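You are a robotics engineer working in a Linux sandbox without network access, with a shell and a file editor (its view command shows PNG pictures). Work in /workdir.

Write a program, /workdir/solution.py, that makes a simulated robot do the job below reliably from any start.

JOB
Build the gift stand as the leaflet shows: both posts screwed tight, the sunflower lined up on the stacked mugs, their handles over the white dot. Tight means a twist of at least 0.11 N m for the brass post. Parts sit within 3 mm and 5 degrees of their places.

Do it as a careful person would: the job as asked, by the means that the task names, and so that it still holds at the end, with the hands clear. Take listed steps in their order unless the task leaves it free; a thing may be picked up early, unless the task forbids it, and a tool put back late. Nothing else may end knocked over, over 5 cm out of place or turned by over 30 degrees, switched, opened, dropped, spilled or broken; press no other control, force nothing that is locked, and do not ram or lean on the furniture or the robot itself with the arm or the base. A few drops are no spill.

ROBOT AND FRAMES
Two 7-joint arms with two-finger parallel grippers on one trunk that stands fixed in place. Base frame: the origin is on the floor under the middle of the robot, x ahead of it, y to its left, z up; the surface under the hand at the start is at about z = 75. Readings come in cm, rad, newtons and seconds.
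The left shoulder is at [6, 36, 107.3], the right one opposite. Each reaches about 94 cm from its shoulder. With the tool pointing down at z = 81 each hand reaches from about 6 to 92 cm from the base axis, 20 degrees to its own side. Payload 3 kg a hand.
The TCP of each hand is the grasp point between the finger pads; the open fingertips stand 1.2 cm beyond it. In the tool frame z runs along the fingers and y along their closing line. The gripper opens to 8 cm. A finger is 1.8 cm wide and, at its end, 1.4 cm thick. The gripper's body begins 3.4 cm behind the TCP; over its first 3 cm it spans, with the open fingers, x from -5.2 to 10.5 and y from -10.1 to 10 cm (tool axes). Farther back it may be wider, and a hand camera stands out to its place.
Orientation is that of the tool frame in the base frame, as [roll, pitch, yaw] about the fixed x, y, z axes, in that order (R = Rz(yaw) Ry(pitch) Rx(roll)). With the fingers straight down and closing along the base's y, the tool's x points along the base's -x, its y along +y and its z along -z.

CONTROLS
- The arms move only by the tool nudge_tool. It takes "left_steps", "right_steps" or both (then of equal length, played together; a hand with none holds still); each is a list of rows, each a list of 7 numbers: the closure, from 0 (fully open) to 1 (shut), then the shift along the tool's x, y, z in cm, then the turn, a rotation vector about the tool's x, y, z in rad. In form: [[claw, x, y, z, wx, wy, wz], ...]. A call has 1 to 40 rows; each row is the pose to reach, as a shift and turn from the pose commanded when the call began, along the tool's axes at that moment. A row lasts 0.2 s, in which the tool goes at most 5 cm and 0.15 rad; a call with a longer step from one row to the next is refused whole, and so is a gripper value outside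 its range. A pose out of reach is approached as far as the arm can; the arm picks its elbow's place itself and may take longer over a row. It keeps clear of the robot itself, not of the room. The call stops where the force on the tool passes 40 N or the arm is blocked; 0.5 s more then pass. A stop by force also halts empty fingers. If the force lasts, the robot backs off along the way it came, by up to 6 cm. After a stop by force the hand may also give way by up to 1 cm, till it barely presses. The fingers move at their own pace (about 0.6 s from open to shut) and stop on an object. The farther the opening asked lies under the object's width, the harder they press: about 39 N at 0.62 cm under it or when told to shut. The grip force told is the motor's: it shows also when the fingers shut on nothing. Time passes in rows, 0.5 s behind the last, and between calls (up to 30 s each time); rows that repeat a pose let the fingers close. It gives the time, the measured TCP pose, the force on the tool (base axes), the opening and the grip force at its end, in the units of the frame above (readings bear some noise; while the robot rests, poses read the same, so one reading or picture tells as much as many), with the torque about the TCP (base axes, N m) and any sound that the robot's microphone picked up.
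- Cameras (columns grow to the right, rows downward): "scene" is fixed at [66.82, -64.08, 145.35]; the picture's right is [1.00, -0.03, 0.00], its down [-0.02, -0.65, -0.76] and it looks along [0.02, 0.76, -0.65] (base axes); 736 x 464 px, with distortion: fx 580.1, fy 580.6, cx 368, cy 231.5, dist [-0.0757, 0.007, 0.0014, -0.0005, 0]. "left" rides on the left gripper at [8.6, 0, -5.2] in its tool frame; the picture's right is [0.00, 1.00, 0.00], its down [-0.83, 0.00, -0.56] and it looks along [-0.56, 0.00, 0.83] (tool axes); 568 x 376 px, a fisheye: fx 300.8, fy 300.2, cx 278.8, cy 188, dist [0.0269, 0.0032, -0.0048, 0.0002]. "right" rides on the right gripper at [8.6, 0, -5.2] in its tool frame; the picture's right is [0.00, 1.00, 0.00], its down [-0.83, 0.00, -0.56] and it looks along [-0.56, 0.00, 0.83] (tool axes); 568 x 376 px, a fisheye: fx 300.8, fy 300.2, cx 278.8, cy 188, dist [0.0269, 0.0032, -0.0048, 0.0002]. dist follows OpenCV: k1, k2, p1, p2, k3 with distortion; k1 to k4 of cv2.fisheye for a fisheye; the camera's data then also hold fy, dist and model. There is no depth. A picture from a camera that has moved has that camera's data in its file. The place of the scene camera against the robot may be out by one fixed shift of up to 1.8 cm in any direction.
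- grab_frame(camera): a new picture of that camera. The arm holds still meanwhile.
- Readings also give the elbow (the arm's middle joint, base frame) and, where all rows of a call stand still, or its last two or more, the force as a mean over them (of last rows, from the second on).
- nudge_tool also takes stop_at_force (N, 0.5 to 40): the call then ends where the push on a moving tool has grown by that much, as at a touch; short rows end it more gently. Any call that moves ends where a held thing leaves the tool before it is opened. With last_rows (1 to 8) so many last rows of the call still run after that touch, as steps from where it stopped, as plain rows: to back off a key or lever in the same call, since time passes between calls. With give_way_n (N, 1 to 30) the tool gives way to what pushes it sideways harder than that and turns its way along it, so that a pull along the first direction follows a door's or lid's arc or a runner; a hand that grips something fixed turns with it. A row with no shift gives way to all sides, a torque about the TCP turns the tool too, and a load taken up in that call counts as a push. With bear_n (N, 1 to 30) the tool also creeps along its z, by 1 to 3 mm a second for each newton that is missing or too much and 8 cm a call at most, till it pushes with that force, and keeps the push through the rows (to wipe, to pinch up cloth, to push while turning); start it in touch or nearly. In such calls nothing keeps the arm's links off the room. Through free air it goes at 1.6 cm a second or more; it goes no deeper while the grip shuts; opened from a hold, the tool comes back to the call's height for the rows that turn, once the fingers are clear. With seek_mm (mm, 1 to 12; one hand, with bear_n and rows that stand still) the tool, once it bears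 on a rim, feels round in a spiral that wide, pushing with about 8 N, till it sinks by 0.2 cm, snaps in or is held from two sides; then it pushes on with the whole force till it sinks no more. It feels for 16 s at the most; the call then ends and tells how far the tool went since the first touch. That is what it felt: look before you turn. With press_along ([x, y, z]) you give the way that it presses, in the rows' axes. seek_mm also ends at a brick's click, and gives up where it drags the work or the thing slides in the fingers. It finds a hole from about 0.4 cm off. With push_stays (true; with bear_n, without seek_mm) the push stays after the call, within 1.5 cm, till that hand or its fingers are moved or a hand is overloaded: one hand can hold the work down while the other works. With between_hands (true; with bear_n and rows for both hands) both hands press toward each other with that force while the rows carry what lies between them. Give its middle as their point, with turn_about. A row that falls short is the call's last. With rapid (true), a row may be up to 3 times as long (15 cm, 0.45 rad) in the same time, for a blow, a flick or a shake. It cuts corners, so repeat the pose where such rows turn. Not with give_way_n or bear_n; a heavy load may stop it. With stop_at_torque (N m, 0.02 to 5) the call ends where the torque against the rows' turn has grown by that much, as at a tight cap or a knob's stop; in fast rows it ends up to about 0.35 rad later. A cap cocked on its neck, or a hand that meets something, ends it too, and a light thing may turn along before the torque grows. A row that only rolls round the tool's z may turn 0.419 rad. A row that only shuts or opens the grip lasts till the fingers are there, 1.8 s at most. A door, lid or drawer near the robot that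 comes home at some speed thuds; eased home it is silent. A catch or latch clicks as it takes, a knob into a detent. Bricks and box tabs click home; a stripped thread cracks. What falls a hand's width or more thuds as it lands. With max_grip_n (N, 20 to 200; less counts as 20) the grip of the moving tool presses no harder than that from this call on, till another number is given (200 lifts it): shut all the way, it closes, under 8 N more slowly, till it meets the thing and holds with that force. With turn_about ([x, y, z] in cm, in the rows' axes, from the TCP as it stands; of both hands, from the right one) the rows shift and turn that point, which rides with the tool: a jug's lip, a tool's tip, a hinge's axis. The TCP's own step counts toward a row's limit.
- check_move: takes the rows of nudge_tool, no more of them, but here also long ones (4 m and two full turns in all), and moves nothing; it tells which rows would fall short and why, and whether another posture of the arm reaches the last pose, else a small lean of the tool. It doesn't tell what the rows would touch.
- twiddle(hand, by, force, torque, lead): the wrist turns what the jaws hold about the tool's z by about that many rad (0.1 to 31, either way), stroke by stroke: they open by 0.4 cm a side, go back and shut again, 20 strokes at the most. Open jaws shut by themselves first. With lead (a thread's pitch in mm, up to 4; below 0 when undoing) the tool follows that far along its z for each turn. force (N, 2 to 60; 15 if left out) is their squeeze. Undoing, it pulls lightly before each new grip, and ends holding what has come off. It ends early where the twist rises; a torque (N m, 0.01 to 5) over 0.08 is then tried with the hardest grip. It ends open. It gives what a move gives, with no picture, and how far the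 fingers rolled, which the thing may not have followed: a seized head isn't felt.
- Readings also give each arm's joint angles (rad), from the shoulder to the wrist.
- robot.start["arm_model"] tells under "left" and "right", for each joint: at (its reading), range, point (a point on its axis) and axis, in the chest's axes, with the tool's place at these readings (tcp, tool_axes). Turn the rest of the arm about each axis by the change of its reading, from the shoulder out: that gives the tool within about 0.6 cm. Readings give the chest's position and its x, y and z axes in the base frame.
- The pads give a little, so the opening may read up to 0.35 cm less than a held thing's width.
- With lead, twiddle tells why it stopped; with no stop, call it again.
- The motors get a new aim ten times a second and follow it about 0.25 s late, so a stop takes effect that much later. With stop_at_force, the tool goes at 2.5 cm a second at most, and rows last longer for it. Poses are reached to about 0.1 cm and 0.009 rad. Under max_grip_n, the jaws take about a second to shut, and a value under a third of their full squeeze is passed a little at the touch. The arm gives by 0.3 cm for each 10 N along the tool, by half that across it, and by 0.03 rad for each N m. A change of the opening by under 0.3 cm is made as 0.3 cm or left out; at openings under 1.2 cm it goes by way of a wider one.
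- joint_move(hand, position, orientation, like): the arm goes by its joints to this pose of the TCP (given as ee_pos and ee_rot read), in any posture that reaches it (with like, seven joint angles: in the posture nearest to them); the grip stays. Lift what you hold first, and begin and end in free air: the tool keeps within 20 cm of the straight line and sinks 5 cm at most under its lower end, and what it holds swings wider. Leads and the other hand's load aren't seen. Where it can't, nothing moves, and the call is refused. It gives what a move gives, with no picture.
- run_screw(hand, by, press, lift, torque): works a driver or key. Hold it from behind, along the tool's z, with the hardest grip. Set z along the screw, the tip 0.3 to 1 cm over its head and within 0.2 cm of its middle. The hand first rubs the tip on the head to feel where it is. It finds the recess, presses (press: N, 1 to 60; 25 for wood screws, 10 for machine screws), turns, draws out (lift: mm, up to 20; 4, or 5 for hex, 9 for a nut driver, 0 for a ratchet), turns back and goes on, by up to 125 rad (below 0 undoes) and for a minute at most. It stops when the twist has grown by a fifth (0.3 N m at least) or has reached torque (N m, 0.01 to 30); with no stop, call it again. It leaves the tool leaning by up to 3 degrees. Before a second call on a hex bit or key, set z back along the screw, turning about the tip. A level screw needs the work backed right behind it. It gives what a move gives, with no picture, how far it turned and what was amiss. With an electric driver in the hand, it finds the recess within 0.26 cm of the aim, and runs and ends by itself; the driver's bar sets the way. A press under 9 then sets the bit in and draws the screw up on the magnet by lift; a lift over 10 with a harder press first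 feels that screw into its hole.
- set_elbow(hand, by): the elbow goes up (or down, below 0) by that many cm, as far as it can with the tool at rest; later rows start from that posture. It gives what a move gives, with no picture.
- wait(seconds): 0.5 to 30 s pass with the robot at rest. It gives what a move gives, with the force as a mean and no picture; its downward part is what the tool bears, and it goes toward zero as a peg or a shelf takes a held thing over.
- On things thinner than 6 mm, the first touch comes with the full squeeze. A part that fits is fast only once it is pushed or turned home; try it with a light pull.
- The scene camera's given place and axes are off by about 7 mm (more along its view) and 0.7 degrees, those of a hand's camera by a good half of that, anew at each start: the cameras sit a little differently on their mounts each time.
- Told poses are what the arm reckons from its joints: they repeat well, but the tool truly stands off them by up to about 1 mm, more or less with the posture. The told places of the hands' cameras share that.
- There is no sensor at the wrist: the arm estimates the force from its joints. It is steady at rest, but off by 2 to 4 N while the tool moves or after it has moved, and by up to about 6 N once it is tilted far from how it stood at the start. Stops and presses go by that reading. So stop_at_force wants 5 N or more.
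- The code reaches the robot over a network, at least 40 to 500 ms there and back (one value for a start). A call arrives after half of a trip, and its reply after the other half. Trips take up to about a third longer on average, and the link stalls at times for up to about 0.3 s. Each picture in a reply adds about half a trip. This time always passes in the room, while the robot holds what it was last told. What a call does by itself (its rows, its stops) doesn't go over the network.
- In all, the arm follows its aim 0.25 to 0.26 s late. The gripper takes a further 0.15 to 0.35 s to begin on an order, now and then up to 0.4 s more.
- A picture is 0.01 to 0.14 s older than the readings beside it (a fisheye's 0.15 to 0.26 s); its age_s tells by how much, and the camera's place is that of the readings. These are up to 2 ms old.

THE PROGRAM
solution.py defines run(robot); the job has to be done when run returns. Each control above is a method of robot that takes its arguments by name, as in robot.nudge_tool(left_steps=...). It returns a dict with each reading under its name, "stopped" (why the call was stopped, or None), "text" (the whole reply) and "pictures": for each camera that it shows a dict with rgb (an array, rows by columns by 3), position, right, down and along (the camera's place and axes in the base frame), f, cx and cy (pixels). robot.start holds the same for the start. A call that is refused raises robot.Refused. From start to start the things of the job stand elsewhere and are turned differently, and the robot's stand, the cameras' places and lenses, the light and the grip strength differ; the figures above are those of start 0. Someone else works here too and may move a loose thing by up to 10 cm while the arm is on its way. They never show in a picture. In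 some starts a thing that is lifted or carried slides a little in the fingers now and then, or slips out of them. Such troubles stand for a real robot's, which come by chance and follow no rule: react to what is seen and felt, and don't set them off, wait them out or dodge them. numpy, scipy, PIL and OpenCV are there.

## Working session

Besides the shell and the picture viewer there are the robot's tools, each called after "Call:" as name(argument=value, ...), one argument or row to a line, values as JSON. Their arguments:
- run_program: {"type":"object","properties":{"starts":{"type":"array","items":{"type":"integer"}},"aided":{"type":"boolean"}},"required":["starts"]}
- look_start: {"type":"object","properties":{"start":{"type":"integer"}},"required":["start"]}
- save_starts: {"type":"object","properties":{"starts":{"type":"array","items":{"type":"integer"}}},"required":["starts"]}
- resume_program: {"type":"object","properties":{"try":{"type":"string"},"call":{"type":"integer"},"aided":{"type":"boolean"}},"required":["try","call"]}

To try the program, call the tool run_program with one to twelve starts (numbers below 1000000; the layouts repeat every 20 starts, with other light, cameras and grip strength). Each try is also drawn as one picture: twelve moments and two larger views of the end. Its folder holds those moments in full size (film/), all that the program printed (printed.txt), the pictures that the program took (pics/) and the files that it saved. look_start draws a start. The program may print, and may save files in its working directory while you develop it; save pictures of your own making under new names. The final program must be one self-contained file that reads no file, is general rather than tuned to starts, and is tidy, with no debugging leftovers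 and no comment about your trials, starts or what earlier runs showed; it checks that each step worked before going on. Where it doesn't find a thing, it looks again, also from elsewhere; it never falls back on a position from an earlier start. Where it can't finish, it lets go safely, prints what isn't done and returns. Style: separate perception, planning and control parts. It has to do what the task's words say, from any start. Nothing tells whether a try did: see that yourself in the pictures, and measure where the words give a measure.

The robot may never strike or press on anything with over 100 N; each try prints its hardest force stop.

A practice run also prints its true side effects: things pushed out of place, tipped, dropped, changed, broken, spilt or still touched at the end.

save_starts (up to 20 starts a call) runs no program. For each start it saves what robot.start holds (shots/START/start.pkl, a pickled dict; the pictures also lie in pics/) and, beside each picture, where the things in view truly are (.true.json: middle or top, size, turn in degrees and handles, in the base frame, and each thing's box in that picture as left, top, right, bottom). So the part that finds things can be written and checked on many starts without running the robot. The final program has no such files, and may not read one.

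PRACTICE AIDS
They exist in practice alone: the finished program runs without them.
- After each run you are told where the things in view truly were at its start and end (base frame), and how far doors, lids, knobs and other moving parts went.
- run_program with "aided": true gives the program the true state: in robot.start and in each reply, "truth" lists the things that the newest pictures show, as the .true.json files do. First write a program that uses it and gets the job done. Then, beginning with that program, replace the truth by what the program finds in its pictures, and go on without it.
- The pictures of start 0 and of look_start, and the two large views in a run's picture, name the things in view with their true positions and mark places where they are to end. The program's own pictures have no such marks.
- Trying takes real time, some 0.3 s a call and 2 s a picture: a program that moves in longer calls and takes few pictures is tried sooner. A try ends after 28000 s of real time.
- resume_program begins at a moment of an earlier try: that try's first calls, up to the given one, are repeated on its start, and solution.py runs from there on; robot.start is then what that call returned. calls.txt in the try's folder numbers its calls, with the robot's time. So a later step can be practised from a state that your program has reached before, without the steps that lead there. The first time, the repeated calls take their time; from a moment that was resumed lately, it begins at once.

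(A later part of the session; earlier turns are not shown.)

```bash
cd /workdir && wc -l src/*.py && cat src/a_geometry.py src/b_shapes.py
```

```text
  107 src/a_geometry.py
  213 src/b_shapes.py
   91 src/c_kit.py
   27 src/c_robot.py
  287 src/d_vision.py
  241 src/e_scene.py
  141 src/f_arm.py
  400 src/g_plan.py
  214 src/h_control.py
  385 src/i_job.py
 2106 total
"""Builds the gift stand: posts, stacked mugs, coasters, bar and spoons, in the leaflet's order.

Lengths are in cm and angles in rad. A pose is a 4 x 4 matrix in the robot's base frame.
"""
import contextlib
import itertools
from dataclasses import dataclass, field, replace
from functools import lru_cache

import cv2
import numpy as np
from scipy.spatial.transform import Rotation

# ======================================================================================
# Geometry
# ======================================================================================

X, Y, Z = np.eye(3)
DEG = np.pi / 180
TOOL_DOWN = np.diag([-1.0, 1.0, -1.0])


def unit(v):
    v = np.asarray(v, float)
    return v / np.maximum(np.linalg.norm(v, axis=-1, keepdims=True), 1e-12)


def dot(a, b):
    return np.sum(a * b, axis=-1)


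def wrap(angle, period=2 * np.pi):
    return (angle + period / 2) % period - period / 2


def rot(rotvec):
    return cv2.Rodrigues(np.asarray(rotvec, float))[0]


def rotvec_of(matrix):
    return Rotation.from_matrix(matrix[:3, :3]).as_rotvec()


def pose(position=(0, 0, 0), rotation=None):
    out = np.eye(4)
    out[:3, 3] = position
    if rotation is not None:
        out[:3, :3] = rotation
    return out


def upright(position, yaw=0.0):
    return pose(position, rot(Z * yaw))


def inverse(frame):
    return pose(-frame[:3, :3].T @ frame[:3, 3], frame[:3, :3].T)


def apply(frame, points):
    return np.asarray(points, float) @ frame[:3, :3].T + frame[:3, 3]


def shifted(frame, shift):
    return pose(frame[:3, 3] + shift, frame[:3, :3])


def turned(frame, rotvec, centre):
    turn = rot(rotvec)
    return pose(centre + turn @ (frame[:3, 3] - centre), turn @ frame[:3, :3])


def yaw_of(frame):
    return np.arctan2(frame[1, 0] - frame[0, 1], frame[0, 0] + frame[1, 1])


def tilt_of(frame):
    return np.arccos(np.clip(frame[2, 2], -1, 1))


def gap(a, b):
    """Distance and angle between two poses."""
    return np.linalg.norm(a[:3, 3] - b[:3, 3]), np.linalg.norm(rotvec_of(inverse(a) @ b))


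def between(start, end, share):
    step = inverse(start) @ end
    return start @ pose(share * step[:3, 3], rot(share * rotvec_of(step)))


def swing(start, end):
    """The shortest rotation, as a rotation vector, that takes one direction to another."""
    axis = np.cross(start, end)
    return unit(axis) * np.arctan2(np.linalg.norm(axis), np.dot(start, end))


def best_first(scored):
    return sorted(scored, key=lambda entry: -entry[0])


def heading(azimuth):
    return np.array([np.cos(azimuth), np.sin(azimuth), 0.0])


def tool_axes(azimuth, pitch, camera_up=True):
    """Fingers closing level and pitched from straight down toward the azimuth."""
    return rot(Z * azimuth) @ rot(-Y * pitch) @ TOOL_DOWN @ rot(Z * np.pi * camera_up)


# ======================================================================================
# Shapes: solids for clearance and sight lines, outlines for finding things in pictures
# ======================================================================================

@dataclass
class Solid:
    """A box between two corners, or the cylinder along z that fits into that box."""
    low: tuple
    high: tuple
    round: bool = False

    def __post_init__(self):
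        self.centre = (np.array(self.high) + self.low) / 2
        self.half = np.abs(np.array(self.high) - self.low) / 2

    def corners(self):
        angles = np.arange(16) * np.pi / 8
        around = np.c_[np.cos(angles), np.sin(angles)] if self.round else itertools.product((-1, 1), repeat=2)
        return self.centre + self.half * [(*xy, z) for xy in around for z in (-1, 1)]

    def surface(self, spacing=0.6):
        """Points on the top and the sides."""
        ticks = [np.linspace(-h, h, int(2 * h / spacing) + 2) for h in self.half]
        points = np.stack(np.meshgrid(*ticks, indexing="ij"), -1).reshape(-1, 3)
        extent = np.abs(points[:, :2] / self.half[:2]).max(1)
        if self.round:
            points[:, :2] = unit(points[:, :2]) * (extent * self.half[0])[:, None]
        return points[(extent > 0.999) | (points[:, 2] > 0.999 * self.half[2])] + self.centre

    def hides(self, eye, points, slack):
        """Whether the solid lies on the sight line to each point, more than slack before it."""
        start, rays = eye - self.centre, points - eye
        rays = np.where(np.abs(rays) < 1e-9, 1e-9, rays)
        ends = np.sort([(-self.half - start) / rays, (self.half - start) / rays], axis=0)
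        enter, leave = ends[0].max(1), ends[1].min(1)
        if self.round:
            square = (rays[:, :2] ** 2).sum(1)
            middle = -rays[:, :2] @ start[:2] / square
            chord = middle ** 2 - (start[:2] @ start[:2] - self.half[0] ** 2) / square
            reach = np.sign(chord) * np.sqrt(np.abs(chord))
            enter, leave = np.maximum(enter, middle - reach), np.minimum(leave, middle + reach)
        length = np.linalg.norm(rays, axis=1)
        return (enter < leave) & (enter * length > 1.5) & (enter * length < length - slack)


def block(size_x, size_y, bottom, top, at=(0, 0)):
    return Solid((at[0] - size_x / 2, at[1] - size_y / 2, bottom),
                 (at[0] + size_x / 2, at[1] + size_y / 2, top))


def rod(diameter, bottom, top, at=(0, 0)):
    box = block(diameter, diameter, bottom, top, at)
    return Solid(box.low, box.high, round=True)


# An outline is a table with a row for each point of a contour. The contour runs along the tangent,
# at the radius from the centre, on the side that outward names (on the other one if flip is -1).
# The colour grows by about contrast from outside to inside; zero stands for any change.
# A row with a face shows only from the side to which that face points.
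OUTLINE = np.dtype([("centre", float, 3), ("tangent", float, 3), ("outward", float, 3),
                    ("contrast", float, 3), ("face", float, 3), ("radius", float), ("flip", float)])
ANY, LIGHTER, MORE_BLUE = np.zeros(3), unit([1, 1, 1]), np.array([0.0, 0.0, 1.0])


def contour(centre, tangent, outward, contrast=ANY, face=0, radius=0.0):
    rows = np.zeros(len(centre), OUTLINE)
    for name, value in zip(OUTLINE.names, (centre, unit(tangent), outward, contrast, face, radius, 1)):
        rows[name] = value
    return rows


def along(start, end, spacing):
    start, end = np.array(start, float), np.array(end, float)
    length = np.linalg.norm(end - start)
    steps = np.linspace(0.15, length - 0.15, max(2, round(length / spacing)))
    return start + steps[:, None] * unit(end - start)


def line(start, end, outward, spacing=0.4, **look):
    return contour(along(start, end, spacing), np.subtract(end, start), outward, **look)


def sides_of(a, b):
    return (a, b), (-a, b), (b, a), (-b, a)


def rectangle(centre, a, b, spacing=0.4, **look):
    """The edges of the rectangle that reaches by the vectors a and b from its centre."""
    return np.concatenate([line(centre + out - run, centre + out + run, unit(out), spacing, **look)
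                           for out, run in sides_of(a, b)])


def box_edges(box, spacing=0.8, **look):
    """The edges of a box's top, and those of its bottom where they show."""
    top, bottom = box.centre + box.half * Z, box.centre - box.half * Z
    a, b = box.half * X, box.half * Y
    return np.concatenate([rectangle(top, a, b, spacing, **look), *(
        line(bottom + out - run, bottom + out + run, unit(out) - Z, 2 * spacing, face=unit(out))
        for out, run in sides_of(a, b))])


def oval(centre, a, b, count, span=np.pi, **look):
    """An ellipse with the half axes a and b, or its arc within span of a."""
    angles = ((np.arange(count) + 0.5) / count * 2 - 1)[:, None] * span
    spokes = np.cos(angles) * a + np.sin(angles) * b
    return contour(centre + spokes, np.cos(angles) * b - np.sin(angles) * a, unit(spokes), **look)


def circle(centre, diameter, count, **look):
    return oval(centre, X * diameter / 2, Y * diameter / 2, count, **look)


def tube(rows):
    """The two sides of a round rod that runs along a contour."""
    rows = np.repeat(rows, 2)
    rows["flip"][::2], rows["outward"] = -1, 0
    return rows


def moved(rows, frame):
    rows = rows.copy()
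    rows["centre"] = apply(frame, rows["centre"])
    for name in ("tangent", "outward", "face"):
        rows[name] = rows[name] @ frame[:3, :3].T
    return rows


def flanks(diameter, bottom, top, spacing=0.4, **look):
    return tube(line(bottom * Z, top * Z, 0, spacing, radius=diameter / 2, **look))


class Shape:
    def __init__(self, solids, *outlines):
        self.solids = solids
        self.outline = np.concatenate(outlines or [np.zeros(0, OUTLINE)])
        self.surface = np.concatenate([solid.surface() for solid in solids])
        self.corners = np.concatenate([solid.corners() for solid in solids])
        self.centre, self.half = (self.corners.min(0) + self.corners.max(0)) / 2, np.ptp(self.corners, axis=0) / 2
        self.table = [np.float32([getattr(solid, name) for solid in solids]).T[..., None]
                      for name in ("centre", "half", "round")]
        self.radius = np.linalg.norm(self.surface - self.centre, axis=1).max()

    def distance(self, points):
        """How far each point lies outside the solids."""
        centres, halves, rounds = self.table
        x, y, z = np.abs(points.T.astype(np.float32)[:, None] - centres)
        x, y, z = np.where(rounds, np.hypot(x, y), x) - halves[0], np.where(rounds, -99, y) - halves[1], z - halves[2]
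        outside = np.sqrt(np.maximum(x, 0) ** 2 + np.maximum(y, 0) ** 2 + np.maximum(z, 0) ** 2)
        return (outside + np.minimum(np.maximum(np.maximum(x, y), z), 0)).min(0)


@dataclass(eq=False)
class Thing:
    """A named shape in a pose. With a carrier, such as a hand or a rack, it rides along with that."""
    name: str
    shape: Shape
    local: np.ndarray
    carrier: object = None

    @property
    def frame(self):
        return self.carrier.frame @ self.local if self.carrier else self.local

    @frame.setter
    def frame(self, frame):
        self.local = inverse(self.carrier.frame) @ frame if self.carrier else frame

    def ride(self, carrier):
        frame, self.carrier = self.frame, carrier
        self.frame = frame

    def bearers(self):
        """The thing itself, its carrier, that one's carrier, and so on."""
        return [self, *(self.carrier.bearers() if isinstance(self.carrier, Thing) else ())]

    @property
    def position(self):
        return self.frame[:3, 3]

    @property
    def centre(self):
        return apply(self.frame, self.shape.centre)

    def at(self, frame):
        return Thing(self.name, self.shape, frame)

    def surface(self):
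        return apply(self.frame, self.shape.surface)

    def hides(self, eye, points, slack=0.25):
        back = inverse(self.frame)
        eye, points = apply(back, eye), apply(back, points)
        towards = self.shape.centre - eye
        if np.all(towards @ towards - (unit(points - eye) @ towards) ** 2 > self.shape.radius ** 2):
            return np.zeros(len(points), bool)
        return np.any([solid.hides(eye, points, slack) for solid in self.shape.solids], axis=0)


def surface_of(things):
    return np.concatenate([thing.surface() for thing in things] or [np.zeros((0, 3))])


def separation(thing, points, most=2.0):
    """How far a thing is from the nearest of some points, up to most; below 0 if one lies inside it."""
    corners = apply(thing.frame, thing.shape.corners)
    for axis in (2, 0, 1):
        values = points[:, axis]
        points = points[(values > corners[:, axis].min() - most) & (values < corners[:, axis].max() + most)]
    if not len(points):
        return most
    return min(most, float(thing.shape.distance(apply(inverse(thing.frame), points)).min()))
```

```bash
cd /workdir && cat src/c_kit.py src/c_robot.py
```

```text
# ======================================================================================
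# The kit: the shapes of its parts, each standing on z = 0 of its own frame
# ======================================================================================

STUDS = [(3.6, 5.0), (3.6, -5.0)]
RECESS = (-1.4, 0.0)
SLOTS = [(-1.6, y) for y in (7.6, -7.6, 10.6, -10.6)]
BASE_HEIGHT, RECESS_DEPTH, SLOT_DEPTH, MUG_PITCH = 2.0, 0.5, 1.2, 4.5
BASE = Shape(
    [block(11.6, 26, -BASE_HEIGHT, 0), *(rod(0.55, 0, 1.2, stud) for stud in STUDS)],
    rectangle((0, 0, 0), 5.8 * X, 13 * Y, 0.8),
    circle((-1.4, -4.3, 0.04), 1.2, 24, contrast=LIGHTER),
    *(rectangle((*slot, 0), 3.56 * X, 0.3 * Y, contrast=-LIGHTER) for slot in SLOTS))

POST = Shape(
    [rod(1.55, 0, 3), rod(0.92, 3, 16.3), rod(2.1, 16.3, 19.1), rod(0.66, 19.1, 20.6)],
    flanks(1.55, 0, 2.9, 0.2, contrast=-MORE_BLUE),
    flanks(0.92, 3.3, 15.9, 0.6, contrast=-MORE_BLUE),
    flanks(2.1, 16.5, 19.1, 0.25, contrast=-MORE_BLUE),
    flanks(0.66, 19.1, 20.2, 0.25, contrast=-MORE_BLUE),
    circle((0, 0, 0), 1.55, 16, contrast=-MORE_BLUE),
    circle((0, 0, 19.1), 2.1, 20))

HANDLE = Shape(
    [rod(5.5, 0, 5), block(1.8, 0.6, 1.1, 4.5, (3.6, 0))],
    tube(oval((2.75, 0, 2.83), 1.52 * X, 1.4 * Z, 14, 1.25, radius=0.3)))
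MUG = Shape(
    HANDLE.solids,
    tube(circle((0, 0, 5), 5.09, 36, radius=0.22, contrast=LIGHTER)),
    HANDLE.outline,
    flanks(5.5, 0.6, 4.5),
    *(line((2.66, y, 0.6), (2.66, y, 4.5), unit([-0.2, y, 0]), face=unit([2.66, y, 0])) for y in (0.72, -0.72)))

COASTER = Shape(
    [block(7, 0.5, 0, 7)],
    *(oval(3.5 * Z + 0.25 * face, 1.25 * X, 1.25 * Z, 24, contrast=-LIGHTER, face=face) for face in (Y, -Y)),
    *(line(3.5 * Z + out - run + depth * face, 3.5 * Z + out + run + depth * face, outward, **look)
      for face in (Y, -Y) for out, run in sides_of(3.5 * X, 3.5 * Z) for depth, outward, look in (
          (0.15, face, dict(contrast=-MORE_BLUE, face=unit(out))), (0.25, unit(out), dict(face=-unit(out))))))

SPOON = Shape(
    [rod(0.57, 0, 7.2), rod(1.3, 7.2, 7.5), block(1.7, 0.3, 7.5, 9.6), block(1.1, 0.2, 9.6, 10.4)],
    contour([0.28 * Z] * 6, [heading(n * np.pi / 6) for n in range(6)], -Z, radius=0.28),
    flanks(0.57, 0.3, 7.1),
    *(circle(height * Z, 1.3, 16) for height in (7.2, 7.52)),
    oval((0, 0, 8.9), 1.5 * Z, 0.86 * X, 24, 2.6, radius=0.1))

PIN_HOLES, SPOON_HOLES = (5.0, -5.0), (8.0, -8.0, 10.7, -10.7)
BAR = Shape(
    [block(2.4, 24.4, 0, 1.2)],
    box_edges(block(2.4, 24.4, 0, 1.2), contrast=LIGHTER),
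    *(circle((0, y, 1.2), 0.75, 12, contrast=-LIGHTER) for y in PIN_HOLES + SPOON_HOLES))


def boxes(*solids):
    return Shape(solids, *(box_edges(solid) for solid in solids))


BAR_REST = boxes(block(5, 1, 0, 1.2, (0, 6)), block(5, 1, 0, 1.2, (0, -6)), block(1, 11, 0, 0.4, (2, 0)))
POST_RACK = boxes(block(11.6, 5, 0, 4))
SPOON_RACK = boxes(block(13, 3, 0, 4.5))
COASTER_RACK = boxes(block(9, 13.2, 0, 1.6))
LEAFLET = Shape([block(0.4, 42, 0, 29.7, (0.2, 0))], rectangle(14.85 * Z, 21 * Y, 14.85 * Z, 1.5, contrast=LIGHTER))
LEAFLET_LEAN = 25 * DEG

# Each rack with the name and the shape of what it holds, and the places of those parts in it.
RACKS = {
    "post rack": (POST_RACK, "post", POST, [(x, 0, 0.4) for x in (-3.4, 3.4)]),
    "spoon rack": (SPOON_RACK, "spoon", SPOON, [(x, 0, 0.4) for x in (-4.95, -1.65, 1.65, 4.95)]),
    "coaster rack": (COASTER_RACK, "coaster", COASTER, [(0, y, 0.4) for y in (-4.95, -1.65, 1.65, 4.95)])}
MUG_HUES = {"green mug": 122, "teal mug": 178, "blue mug": 217, "orange mug": 23}


@dataclass(eq=False)
class Step:
    """Parts that are alike, and their places in the frame of what carries them."""
    names: list
    places: list
    carrier: str = "base"


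STEPS = [
    Step(["post 1", "post 2"], [pose((*stud, 0)) for stud in STUDS]),
    *(Step([name], [upright((*RECESS, level * MUG_PITCH - RECESS_DEPTH), -np.pi / 2)])
      for level, name in enumerate(MUG_HUES)),
    Step([f"coaster {n}" for n in (1, 2, 3, 4)], [pose((*slot, -SLOT_DEPTH)) for slot in SLOTS]),
    Step(["bar"], [pose((3.6, 0, 19.05))]),
    Step([f"spoon {n}" for n in (1, 2, 3, 4)], [pose((0, y, -6.0)) for y in SPOON_HOLES], "bar")]
PARTS = [name for step in STEPS for name in step.names]


# ======================================================================================
# The robot's shape
# ======================================================================================

FULL_OPENING, FINGER_TIP = 8.0, 1.2
CAMERA = pose((8.64, 0, -5.22), rot(-Y * 34.2 * DEG) @ rot(Z * np.pi / 2))
FINGER = [(1.45, -0.5, FINGER_TIP), (1.75, -1.1, -0.5), (2.1, -1.8, -1.1), (2.5, -3.5, -1.8)]
HAND_BODY = [Solid((-1.7, -10.2, -5), (1.7, 10.2, -3.4)), Solid((-2.5, -10.2, -7.5), (2.5, 10.2, -5)),
             Solid((-3.1, -10.3, -12.6), (3.1, 10.3, -7.5)), Solid((-5.3, -1.7, -9.4), (-2, 1.7, -4.7)),
             Solid((7.4, -1.3, -8.4), (11, 1.3, -5)), Solid((3, -0.6, -10), (8, 0.6, -7)), rod(9, -25, -12.6)]

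# The edges of the open fingers' pads, as the hand's own camera sees them.
PADS = Shape(
    [block(0.1, 0.1, -20, -19)],
    *(edge for side in (4.9, -4.9) for edge in (
        line((0.875, side, -0.5), (0.875, side, 0.91), side * Y, 0.17, contrast=-LIGHTER),
        line((0.875, side, -0.5), (-0.875, side, -0.5), side * Y, 0.2, contrast=-LIGHTER),
        line((0.875, 0.84 * side, 0.91), (0.875, side, 0.91), X + Z, 0.15),
        line((-1.04, 0.84 * side, -0.5), (-1.04, side, -0.5), -X - Z, 0.2))))


@lru_cache
def hand_shape(opening):
    return Shape([Solid((-0.9, side * opening / 2, back), (0.9, side * (opening / 2 + thickness), front))
                  for side in (1, -1) for thickness, back, front in FINGER] + HAND_BODY)
```

```bash
cd /workdir && cat src/d_vision.py
```

```text
# ======================================================================================
# Perception: cameras, and fitting outlines to the edges in their pictures
# ======================================================================================

@dataclass(eq=False)
class Offset:
    """A small correction to a camera's told pose, in the camera's own axes."""
    frame: np.ndarray = field(default_factory=pose)


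class View:
    """A picture, with the camera that took it and the things that may hide others in it.

    A hand's camera is placed by the pose of its tool, which is steadier than the place told with the picture.
    """

    def __init__(self, picture, tool, mount, arms, things):
        self.picture, self.tool = picture, tool
        self.lens = [picture[key] for key in ("model", "f", "fy", "cx", "cy", "dist")]
        axes = Rotation.from_matrix(np.transpose([picture["right"], picture["down"], picture["along"]]))
        self.told = pose(picture["position"], axes.as_matrix()) if tool is None else tool @ CAMERA
        self.mount, self.offset, self.arms, self.things, self.grains = mount, Offset(), arms, things, {}
        self.image = cv2.GaussianBlur(np.asarray(picture["rgb"], np.float32) / 255, (0, 0), 0.6)

    @property
    def frame(self):
        return self.told @ self.mount.frame @ self.offset.frame

    @property
    def eye(self):
        return self.frame[:3, 3]

    def project(self, points):
        model, fx, fy, cx, cy, k = self.lens
        x, y, z = np.moveaxis(apply(inverse(self.frame), points), -1, 0)
        if model == "fisheye":
            radius = np.hypot(x, y) + 1e-9
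            angle = np.minimum(np.arctan2(radius, z), 1.5)
            scale = angle * np.polyval([*k[3::-1], 1], angle ** 2) / radius
            u, v = x * scale, y * scale
        else:
            x, y = (np.clip(side / np.maximum(z, 1e-3), -1.5, 1.5) for side in (x, y))
            square = x * x + y * y
            scale = np.polyval([k[4], k[1], k[0], 1], square)
            u = x * scale + 2 * k[2] * x * y + k[3] * (square + 2 * x * x)
            v = y * scale + 2 * k[3] * x * y + k[2] * (square + 2 * y * y)
        return np.stack([fx * u + cx, fy * v + cy], -1)

    def inside(self, pixels, margin=3):
        size = np.array(self.image.shape[1::-1])
        return np.all((pixels > margin) & (pixels < size - 1 - margin), axis=-1)

    def sees(self, points, name=None):
        seen = self.inside(self.project(points))
        for thing in (*self.arms, *self.things.values()):
            if thing.name != name and seen.any():
                seen &= ~thing.hides(self.eye, points)
        return seen

    def sample(self, pixels, image=None):
        return cv2.remap(self.image if image is None else image, pixels.astype(np.float32), None,
                         cv2.INTER_LINEAR, borderMode=cv2.BORDER_REPLICATE)


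@dataclass
class Trace:
    """The visible contour points of a thing in a view. The normals are a pixel long, or longer at close range."""
    points: np.ndarray
    pixels: np.ndarray
    normals: np.ndarray
    contrast: np.ndarray
    rows: np.ndarray


def trace(view, thing):
    rows = moved(thing.shape.outline, thing.frame)
    sight, tangents = unit(rows["centre"] - view.eye), rows["tangent"]
    across = np.cross(tangents, sight)
    facing = np.sum(unit(across) * rows["outward"], 1)
    sides = unit(across) * (np.where(facing < 0, -1, 1) * rows["flip"])[:, None]
    points = rows["centre"] + sides * rows["radius"][:, None]
    seen = (np.linalg.norm(across, axis=1) > 0.08) & view.sees(points + 0.08 * sides, thing.name)
    seen &= ~thing.hides(view.eye, points + 0.05 * sides)
    seen &= (np.abs(facing) > 0.15) | ~rows["outward"].any(1)
    seen &= (np.sum(rows["face"] * sight, 1) < -0.15) | ~rows["face"].any(1)
    points, tangents, sides = points[seen], tangents[seen], sides[seen]
    pixels = view.project(points)
    normals = unit(view.project(points + 0.01 * tangents) - pixels) @ [[0, 1], [-1, 0]]
    normals *= np.sign(np.sum(normals * (view.project(points + 0.01 * sides) - pixels), 1))[:, None]
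    normals *= np.maximum(1, SHAPE_ERROR * view.lens[1] / np.linalg.norm(points - view.eye, axis=1))[:, None]
    return Trace(points, pixels, normals, rows["contrast"][seen], np.flatnonzero(seen))


def strength(change, contrast):
    """How well a change of colour per pixel, from outside to inside, suits the contrast."""
    return np.where(contrast.any(-1), np.sum(change * contrast, -1), np.linalg.norm(change, axis=-1))


def nearest_edges(view, traced, reach):
    """For each contour point: how many normals outward its edge lies, and how clear that is (0 to 1)."""
    steps = np.arange(-reach - 1.0, reach + 1.01, 0.5)
    colours = view.sample(traced.pixels[:, None] + steps[:, None] * traced.normals[:, None])
    slope = strength(colours[:, :-2] - colours[:, 2:], traced.contrast[:, None])
    before, here, after = slope[:, :-2], slope[:, 1:-1], slope[:, 2:]
    peaks = (here >= before) & (here > after) & (here > FAINTEST_EDGE)
    best = np.argmax(peaks * here * np.exp(-(steps[2:-2] / reach) ** 2), axis=1)
    before, here, after, found = (a[np.arange(len(best)), best] for a in (before, here, after, peaks))
    shift = 0.25 * (after - before) / np.maximum(2 * here - before - after, 1e-6)
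    return (steps[2:-2][best] + shift) * found, found * np.minimum(here / CLEAR_EDGE, 1)


FAINTEST_EDGE, CLEAR_EDGE = 0.012, 0.04
EDGE_NOISE, SHAPE_ERROR = 1.0, 0.055


def twist(values):
    return pose(values[:3], rot(values[3:]))


def leverage(pull, points, frame):
    """How the points' image distances change as they move with a frame, in that frame's axes."""
    turn = frame[:3, :3]
    return np.hstack([pull @ turn, np.cross(points - frame[:3, 3], pull) @ turn])


def fit(pairs, freedoms, reaches=(4, 3, 2, 2, 2)):
    """Moves things and camera offsets until the outlines of the (view, thing) pairs meet their edges.

    freedoms gives, for each thing or offset that may move, the twists by which it is uncertain.
    """
    starts = {item: item.frame.copy() for item in freedoms}
    slots = {item: slice(6 * i, 6 * i + 6) for i, item in enumerate(freedoms)}
    values = np.zeros(6 * len(freedoms))
    for reach in reaches:
        normal, drift = np.eye(len(values)), -values
        for view, thing in pairs:
            traced = trace(view, thing)
            if not len(traced.points):
                continue
            misses, clarity = nearest_edges(view, traced, reach)
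            shifts = view.project(traced.points[:, None] + 0.01 * np.eye(3)) - traced.pixels[:, None]
            pull = dot(shifts, traced.normals[:, None]) / (0.01 * dot(traced.normals, traced.normals))[:, None]
            rows = np.zeros((len(pull), len(values)))
            for item in (*thing.bearers(), view.mount, view.offset):
                if item in slots:
                    sign, frame = (1, item.frame) if isinstance(item, Thing) else (-1, view.frame)
                    rows[:, slots[item]] = sign * leverage(pull, traced.points, frame) @ freedoms[item]
            weights = clarity / (1 + (misses / (0.15 * reach ** 1.7)) ** 2) / EDGE_NOISE ** 2
            normal += rows.T @ (rows * weights[:, None])
            drift += rows.T @ (weights * misses)
        values += np.linalg.solve(normal, drift)
        for item, start in starts.items():
            item.frame = start @ twist(freedoms[item] @ values[slots[item]])


def freedom(shifts, turns, about=None):
    """Uncertainties along and about the axes of a pose, which is given in the item's own frame."""
    about = pose() if about is None else about
    axes = about[:3, :3]
    return np.block([[axes * shifts, np.cross(about[:3, 3], axes.T).T * turns], [0 * axes, axes * turns]])


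def on_level(frame, shift=0.5, turn=0.1, tilt=0.0):
    """The freedom of a thing that rests on a level surface."""
    return freedom((shift, shift, 0.01), (tilt, tilt, turn), pose(rotation=frame[:3, :3].T))


def hits(views, thing, reach=2):
    """For each visible point of a thing's outline: how surely it lies on an edge."""
    found = [np.zeros(0)]
    for view in views:
        traced = trace(view, thing)
        if len(traced.points):
            misses, clarity = nearest_edges(view, traced, reach)
            found.append(clarity * (np.abs(misses) < 0.45 * reach))
    return np.concatenate(found)


def support(views, thing):
    """The share of a thing's visible outline that lies on an edge."""
    found = hits(views, thing)
    return found.sum() / max(len(found), 20)


def belief(views, *things):
    """Like the support, but about a half for things of which little can be seen."""
    found = np.concatenate([hits(views, thing) for thing in things])
    return (found.sum() + 10) / (len(found) + 20)


def evidence(views, thing):
    """How many more of a thing's visible outline points lie on an edge than would by chance."""
    return np.sum(hits(views, thing) - 0.4)


def refitted(views, thing, loose, reaches=(6, 4, 3, 2, 2, 2)):
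    fit([(view, thing) for view in views], {thing: loose}, reaches)
    return thing


def contest(views, part, rivals):
    """Gives a part the first rival's pose, unless the views clearly favour another's; tells the belief in it."""
    scores = [evidence(views, rival) for rival in rivals]
    scores[0] += 4 + 0.1 * abs(scores[0])
    part.frame = rivals[np.argmax(scores)].frame
    return belief(views, part)


def edge_directions(view):
    """Which way the edges run, as doubled angles, in the picture without the lens's distortion; and its extent."""
    across, down = (np.arange(-half, half + 1) / view.lens[1] for half in FLAT_HALF)
    pixels = np.float32([view.project(apply(view.frame, np.outer(across, X) + row * Y + Z)) for row in down])
    flat, inside = view.sample(pixels), view.inside(pixels)[..., None]
    gx, gy = (cv2.Sobel(flat, -1, *order, scale=1 / 8) for order in ((1, 0), (0, 1)))
    doubled = np.stack([dot(gy, gy) - dot(gx, gx), -2 * dot(gx, gy)], -1)
    doubled *= inside / (np.linalg.norm(doubled, axis=-1, keepdims=True) + (CLEAR_EDGE / 2) ** 2)
    return np.int8(127 * np.dstack([doubled, inside]))


def grain(view, blur):
    """A view's edge directions, spread by a blur, with 127 standing for 1."""
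    if not view.grains:
        view.grains[0] = edge_directions(view)
    if blur not in view.grains:
        spread = cv2.GaussianBlur(np.float32(view.grains[0][..., :2]), (0, 0), blur) * ((1 + 0.3 * blur) / 127)
        view.grains[blur] = np.dstack([np.int8(np.rint(127 * np.tanh(spread))), view.grains[0][..., 2]])
    return view.grains[blur]


FLAT_HALF, BATCH = (470, 300), 16000


def sight_terms(rows, back):
    """Affine maps from a shift in a camera's axes to each row's place, direction in the picture and facing."""
    rows = moved(rows, back)
    factors = np.zeros((6, len(rows), 3))
    factors[:3], factors[5] = np.eye(3)[:, None], rows["face"]
    factors[3:5] = rows["tangent"].T[:2, :, None] * Z - rows["tangent"][:, 2:] * np.eye(3)[:2, None]
    return np.ascontiguousarray(np.dstack([factors, dot(factors, rows["centre"])]).transpose(0, 2, 1), np.float32)


def agreement(views, shape, frames, shifts, step):
    """For each frame moved by each shift: how well the pictures' edges run along the shape's outline."""
    outline = shape.outline[::(len(shape.outline) // (40 if len(shifts) > 500 or step > 0.5 else 100)) | 1]
    rows = np.concatenate([moved(outline, frame) for frame in frames])
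    side, mean = np.float32(rows["radius"] * rows["flip"]), np.ones(len(outline), np.float32) / len(outline) / 127
    scores, witnesses = np.zeros((2, len(shifts), len(frames)))
    size = 1 + BATCH // len(rows)
    for view in views:
        focal, back = np.float32(view.lens[1]), inverse(view.frame)
        range_ = np.linalg.norm(frames[0][:3, 3] + shifts.mean(0) - view.eye)
        edges = grain(view, max(1, round(0.6 * step * float(focal) / range_)))
        moves, terms = np.float32(np.c_[shifts @ back[:3, :3].T, np.ones(len(shifts))]), sight_terms(rows, back)
        for batch in (slice(start, start + size) for start in range(0, len(shifts), size)):
            x, y, z, dx, dy, facing = moves[batch] @ terms
            square, scale = dx * dx + dy * dy + 1e-9, focal / np.maximum(z, 0.1)
            if side.any():
                aside = side / np.sqrt(square)
                x, y = x - aside * dy, y + aside * dx
            found = cv2.remap(edges, x * scale + FLAT_HALF[0], y * scale + FLAT_HALF[1], cv2.INTER_NEAREST)
            match = (found[..., 0] * (dx * dx - dy * dy) + found[..., 1] * (2 * dx * dy)) * (facing <= 0) / square
            for total, values in ((scores, match), (witnesses, np.float32(found[..., 2]))):
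                total[batch] += (values.reshape(-1, len(mean)) @ mean).reshape(-1, len(frames))
    return (scores / np.sqrt(witnesses + 0.5)).T


def lattice(reach, step, a=X, b=Y):
    """Shifts along two directions, as far as the reach (one number, or one for each direction)."""
    u, v = np.meshgrid(*(np.arange(-(far // step), far // step + 1) * step for far in np.broadcast_to(reach, 2)))
    return u.reshape(-1, 1) * a + v.reshape(-1, 1) * b


def spins(frame, span, step, axis=Z, centre=None):
    centre = frame[:3, 3] if centre is None else centre
    return [turned(frame, axis * angle, centre) for angle in np.arange(-(span // step), span // step + 1) * step]


def guesses(views, shape, frames, shifts, step):
    """Yields poses that lie apart, as (agreement, pose), the best agreeing first."""
    scores = agreement(views, shape, frames, shifts, step)
    best = scores.max(0)
    while best.max() > -np.inf:
        index = np.argmax(best)
        yield best[index], shifted(frames[np.argmax(scores[:, index])], shifts[index])
        best[np.linalg.norm(shifts - shifts[index], axis=1) < 1.6 * step] = -np.inf
```

```bash
cd /workdir && cat src/e_scene.py
```

```text
# ======================================================================================
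# Perception: finding the kit
# ======================================================================================

TABLE_GUESS = np.array([76.0, 0.0, 75.0])
TABLE_REACH = (24, 42)
MOUNT_FREEDOM = freedom((0.4, 0.4, 0.8), 0.01)
SCENE_FREEDOM = freedom(1.0, 0.012)
POSE_FREEDOM = freedom(0.06, 0.001)


def sweep(views, shape, frame, reach, span, step):
    """Guesses for a thing that rests within a reach and a turn of a pose."""
    frames = spins(frame, span, min(0.25, (step + step ** 2) / shape.radius))
    return guesses(views, shape, frames, lattice(reach, step), step)


def settled(views, thing, tilt=0.0):
    return refitted(views, thing, on_level(thing.frame, tilt=tilt), (4, 3, 2, 2, 2))


def settle(views, thing, tilt=0.0):
    return support(views, settled(views, thing, tilt))


def candidates(views, thing, reach, span=np.pi, count=6):
    """Where the pictures may show a thing around its resting pose, as (support, thing), the best first."""
    others = surface_of(other for other in views[0].things.values() if other.name != thing.name)

    def free(frame, reach, span, step):
        return (guess for guess in sweep(views, thing.shape, frame, reach, span, step)
                if separation(thing.at(guess[1]), others, 0) > -0.75)

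    pool = list(itertools.islice(free(thing.frame, reach, span, 0.8), 10 * count))
    for nearby, keep in ((1.3, 3 * count), (3.5, count)):
        finer = [next(free(frame, nearby, min(span, 1.5 / thing.shape.radius), 0.25), (-1, frame))
                 for _, frame in pool]
        pool = []
        for guess in best_first(finer):
            if len(pool) < keep and all(gap(guess[1], frame)[0] > 1 for _, frame in pool):
                pool.append(guess)
    found = [thing.at(frame) for _, frame in pool]
    return best_first([(settle(views, other), other) for other in found])


def hue_of(views, mug):
    """The hue of a mug's inner wall, in degrees."""
    wall = apply(mug.frame, circle((0, 0, 4.0), 4.6, 24)["centre"])
    colours = []
    for view in views:
        seen = view.sees(wall, mug.name) & (np.sum((apply(mug.frame, 4 * Z) - wall) * (view.eye - wall), 1) > 0)
        colours += list(view.sample(view.project(wall)[None])[0][seen])
    return cv2.cvtColor(np.float32([[np.median(colours or [ANY], axis=0)]]), cv2.COLOR_RGB2HSV)[0, 0, 0]


def find_handle(views, mug):
    """Turns a mug about its axis if its handle shows better elsewhere; one that should show and doesn't counts less."""
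    def merit(frame):
        return np.sum(hits(views, Thing(mug.name, HANDLE, frame), 3) - 0.55) + 2 * (gap(frame, mug.frame)[1] < 0.01)

    mug.frame = max(spins(mug.frame, np.pi, 0.05, mug.frame[:3, 2]), key=merit)


def find_base(views):
    return candidates(views, Thing("base", BASE, upright(TABLE_GUESS + BASE_HEIGHT * Z)), TABLE_REACH)[0][1]


def calibrate(views, base):
    """Fits the hand cameras' mounts and the base to the base's and the finger pads' edges; tells whether they fit."""
    mounts = {view.mount: MOUNT_FREEDOM for view in views}
    pads = [(View(view.picture, view.tool, view.mount, [], {}), Thing("pads", PADS, view.tool)) for view in views]
    base.frame = next(sweep(views, BASE, base.frame, 4, 0.1, 0.6))[1]
    pairs = [(view, base) for view in views]
    fit(pairs, {**mounts, base: on_level(base.frame)}, (14, 14, 12, 10, 8, 6, 5, 4, 3))
    loose = {**mounts, base: freedom(1, (0.001, 0.001, 0.05)), **{view.offset: POSE_FREEDOM for view in views}}
    fit(pairs, loose, (3, 2, 2))
    for view in views:
        view.offset.frame = pose()
    fit(pairs + pads, loose, (8, 6, 5, 4, 3, 2, 2, 2))
    if support(views, base) > 0.6:
        return True
    for item in (*mounts, *(view.offset for view in views)):
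        item.frame = pose()
    return False


def assembly(carrier, things):
    """One shape for things that keep their places about a carrier."""
    back = inverse(carrier.frame)
    return Shape(carrier.shape.solids, *(moved(thing.shape.outline, back @ thing.frame) for thing in things))


def calibrate_fixed(view):
    """Fits the fixed camera's mount to the things that the hands' cameras have found."""
    base, things = view.things["base"], view.things.values()
    seen = next(sweep([view], assembly(base, things), base.frame, 6, 0.02, 0.3))[1][:3, 3]
    shift, sight = base.position - seen, unit(seen - view.eye)
    view.mount.frame = pose((shift - sight * np.dot(shift, sight)) @ view.told[:3, :3])
    fit([(view, thing) for thing in things], {view.mount: SCENE_FREEDOM}, (6, 5, 4, 4, 3, 3, 2, 2))


def find_rack(views, things, name, middle):
    """Adds a rack, and those of its missing parts that show in it."""
    shape, kind, part_shape, places = RACKS[name]
    if name not in things:
        filled = Shape(shape.solids, shape.outline, *(moved(part_shape.outline[::3], pose(at)) for at in places))
        score, rack = candidates(views, Thing(name, filled, middle), TABLE_REACH, np.pi / 2)[0]
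        if score < 0.4:
            return
        things[name] = Thing(name, shape, rack.frame)
    missing = [part for part in (f"{kind} {n + 1}" for n in range(len(places))) if part not in things]
    frames = [things[name].frame @ pose(at) for at in places]
    frames = [frame for frame in frames
              if all(gap(frame, other.frame)[0] > 1 for other in things.values() if other.shape is part_shape)]
    if missing:
        parts = [Thing(f"place {n}", part_shape, frame) for n, frame in enumerate(frames)]
        things.update({part.name: part for part in parts})
        scores = [settle(views, part, 0.03) for part in parts]
        for part in parts:
            del things[part.name]
        shown = [part for score, part in zip(scores, parts) if score > max(0.3, sorted(scores)[-len(missing)] - 1e-6)]
        for part, found in zip(missing, shown):
            things[part] = Thing(part, part_shape, found.frame)
            things[part].ride(things[name])


def mugs_near(views, mug, reach):
    """The mugs that show around a resting pose, as (support, mug) named by their hues, the best first."""
    found = []
    for score, other in candidates(views, mug, reach, 0):
        if score > 0.3:
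            find_handle(views, other)
        score, hue = settle(views, other), hue_of(views, other)
        other.name = min(MUG_HUES, key=lambda name: abs(wrap(hue - MUG_HUES[name], 360)))
        found.append((score, other))
    return best_first(found)


def bars_near(views, frame, table, reach):
    """Where the bar may lie around a pose, on the table or on its rest, as (support, bar), the best first."""
    frames = [shifted(frame, (table + height - frame[2, 3]) * Z) for height in (0, 1.2)]
    return best_first([found for at in frames for found in candidates(views, Thing("bar", BAR, at), reach, np.pi / 2)])


def find_kit(views, things):
    """Adds what the views show of the kit and is not yet among the things; the base must be there."""
    base = things["base"]
    table = base.position[2] - BASE_HEIGHT
    middle = upright([*TABLE_GUESS[:2], table])
    for name in RACKS:
        find_rack(views, things, name, middle)
    if not all(name in things for name in MUG_HUES):
        for score, mug in mugs_near(views, Thing("mug", MUG, middle), TABLE_REACH):
            if score > 0.5:
                things.setdefault(mug.name, mug)
    if "bar" not in things:
        score, bar = bars_near(views, middle, table, TABLE_REACH)[0]
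        if score > 0.7:
            things["bar"] = bar
    if "rest" not in things:
        score, rest = candidates(views, Thing("rest", BAR_REST, middle), TABLE_REACH)[0]
        if score > 0.8:
            things["rest"] = rest
        elif "bar" in things and things["bar"].position[2] > table + 0.6:
            things["rest"] = Thing("rest", Shape([block(6, 16, -1.2, 0)]), things["bar"].frame)
    if "leaflet" not in things:
        behind = pose(base.position + [18, 0, -BASE_HEIGHT], rot(Y * LEAFLET_LEAN))
        score, leaflet = candidates(views, Thing("leaflet", LEAFLET, behind), (10, 20), 0.35)[0]
        if score > 0.5:
            things["leaflet"] = leaflet


# ======================================================================================
# Perception: keeping track of what was found. Each function tells how well the views bear its result out.
# ======================================================================================

# The play of a part in its seat: the turns to try, and how uncertain each is about the part's axes.
# How far a part has turned in a round seat takes two views to tell.
TURNING_PLAY = ([0.1 * X, 0.1 * Y, 0.2 * Z], (0.02, 0.02, 0.1))
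SEAT_PLAY = {POST: ([0.1 * X, 0.1 * Y], (0.02, 0.02, 0.001)),
             COASTER: ([0.055 * X, 0.11 * X], (0.03, 0.005, 0.01)),
             BAR: ([0.1 * Y, 0.05 * X], (0.01, 0.02, 0.01))}


def track_carrier(views, carrier):
    """Refits the base, a rack or the bar with what it carries, and brings the other views in line with the first."""
    if carrier.carrier:
        score = track_carrier(views, carrier.carrier)
        refitted(views, carrier, freedom(0.1, 0.005), (3, 2, 2))
        return score
    group = [thing for thing in views[0].things.values() if carrier in thing.bearers()]

    def refit(frame):
        carrier.frame = frame
        loose = {carrier: freedom((0.3, 0.3, 0.05), (0.0005, 0.0005, 0.02)),
                 **{view.offset: freedom(0.15, 0.001) for view in views[1:]}}
        fit([(view, thing) for view in views for thing in group], loose, (8, 6, 4, 3, 2, 2))
        carrier.frame = upright(carrier.position, yaw_of(carrier.frame))
        return belief(views, *group), carrier.frame

    score, frame = refit(carrier.frame)
    if score < 0.4:
        elsewhere = itertools.islice(sweep(views, assembly(carrier, group), frame, 11, 0.6, 0.5), 3)
        other = best_first([refit(guess) for _, guess in elsewhere])[0]
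        score, frame = other if other[0] > 0.6 else refit(frame)
    carrier.frame = frame
    return score


def track_resting(views, part):
    """Refits a part that rests on the table, near where it is thought to be."""
    start = part.frame
    nearby = itertools.islice(sweep(views, part.shape, start, 1.5, 0.2 * (part.shape is not MUG), 0.15), 3)
    contest(views, part, [settled(views, part.at(frame)) for frame in (start, *(guess for _, guess in nearby))])
    if part.shape is MUG and gap(start, part.frame)[0] > 0.4:
        find_handle(views, part)
    return settle(views, part)


def track_held(views, part):
    """Refits a part in the fingers of the hand that took the first view, where it may have slid."""
    tool = views[0].tool

    def rival(frame, shift, turn):
        loose = freedom((shift, 0.08, shift), (0.015, turn, 0.015), inverse(frame) @ tool)
        return refitted(views, part.at(frame), loose)

    frames = spins(part.frame, 0.7, 0.25 / part.shape.radius, tool[:3, 1], tool[:3, 3])
    slid = guesses(views, part.shape, frames, lattice(2.5, 0.2, tool[:3, 0], tool[:3, 2]), 0.2)
    rivals = [rival(frame, 0.3, 0.05) for _, frame in itertools.islice(slid, 4)]
    return contest(views, part, [rival(part.frame, 0.08, 0.01), *rivals])


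def track_seated(views, part, seat):
    """Refits a part that should have the pose of its seat, but may lean or still be where it was last seen."""
    turns, looseness = SEAT_PLAY.get(part.shape, TURNING_PLAY if len(views) > 1 else SEAT_PLAY[POST])
    askew = [seat @ pose(rotation=rot(sign * turn)) for turn in turns for sign in (1, -1)]
    rivals = [refitted(views, part.at(frame), freedom(0.12, looseness)) for frame in (seat, part.frame, *askew)]
    return contest(views, part, [*rivals, part.at(seat)] if part.shape is COASTER else [part.at(seat), *rivals])
```

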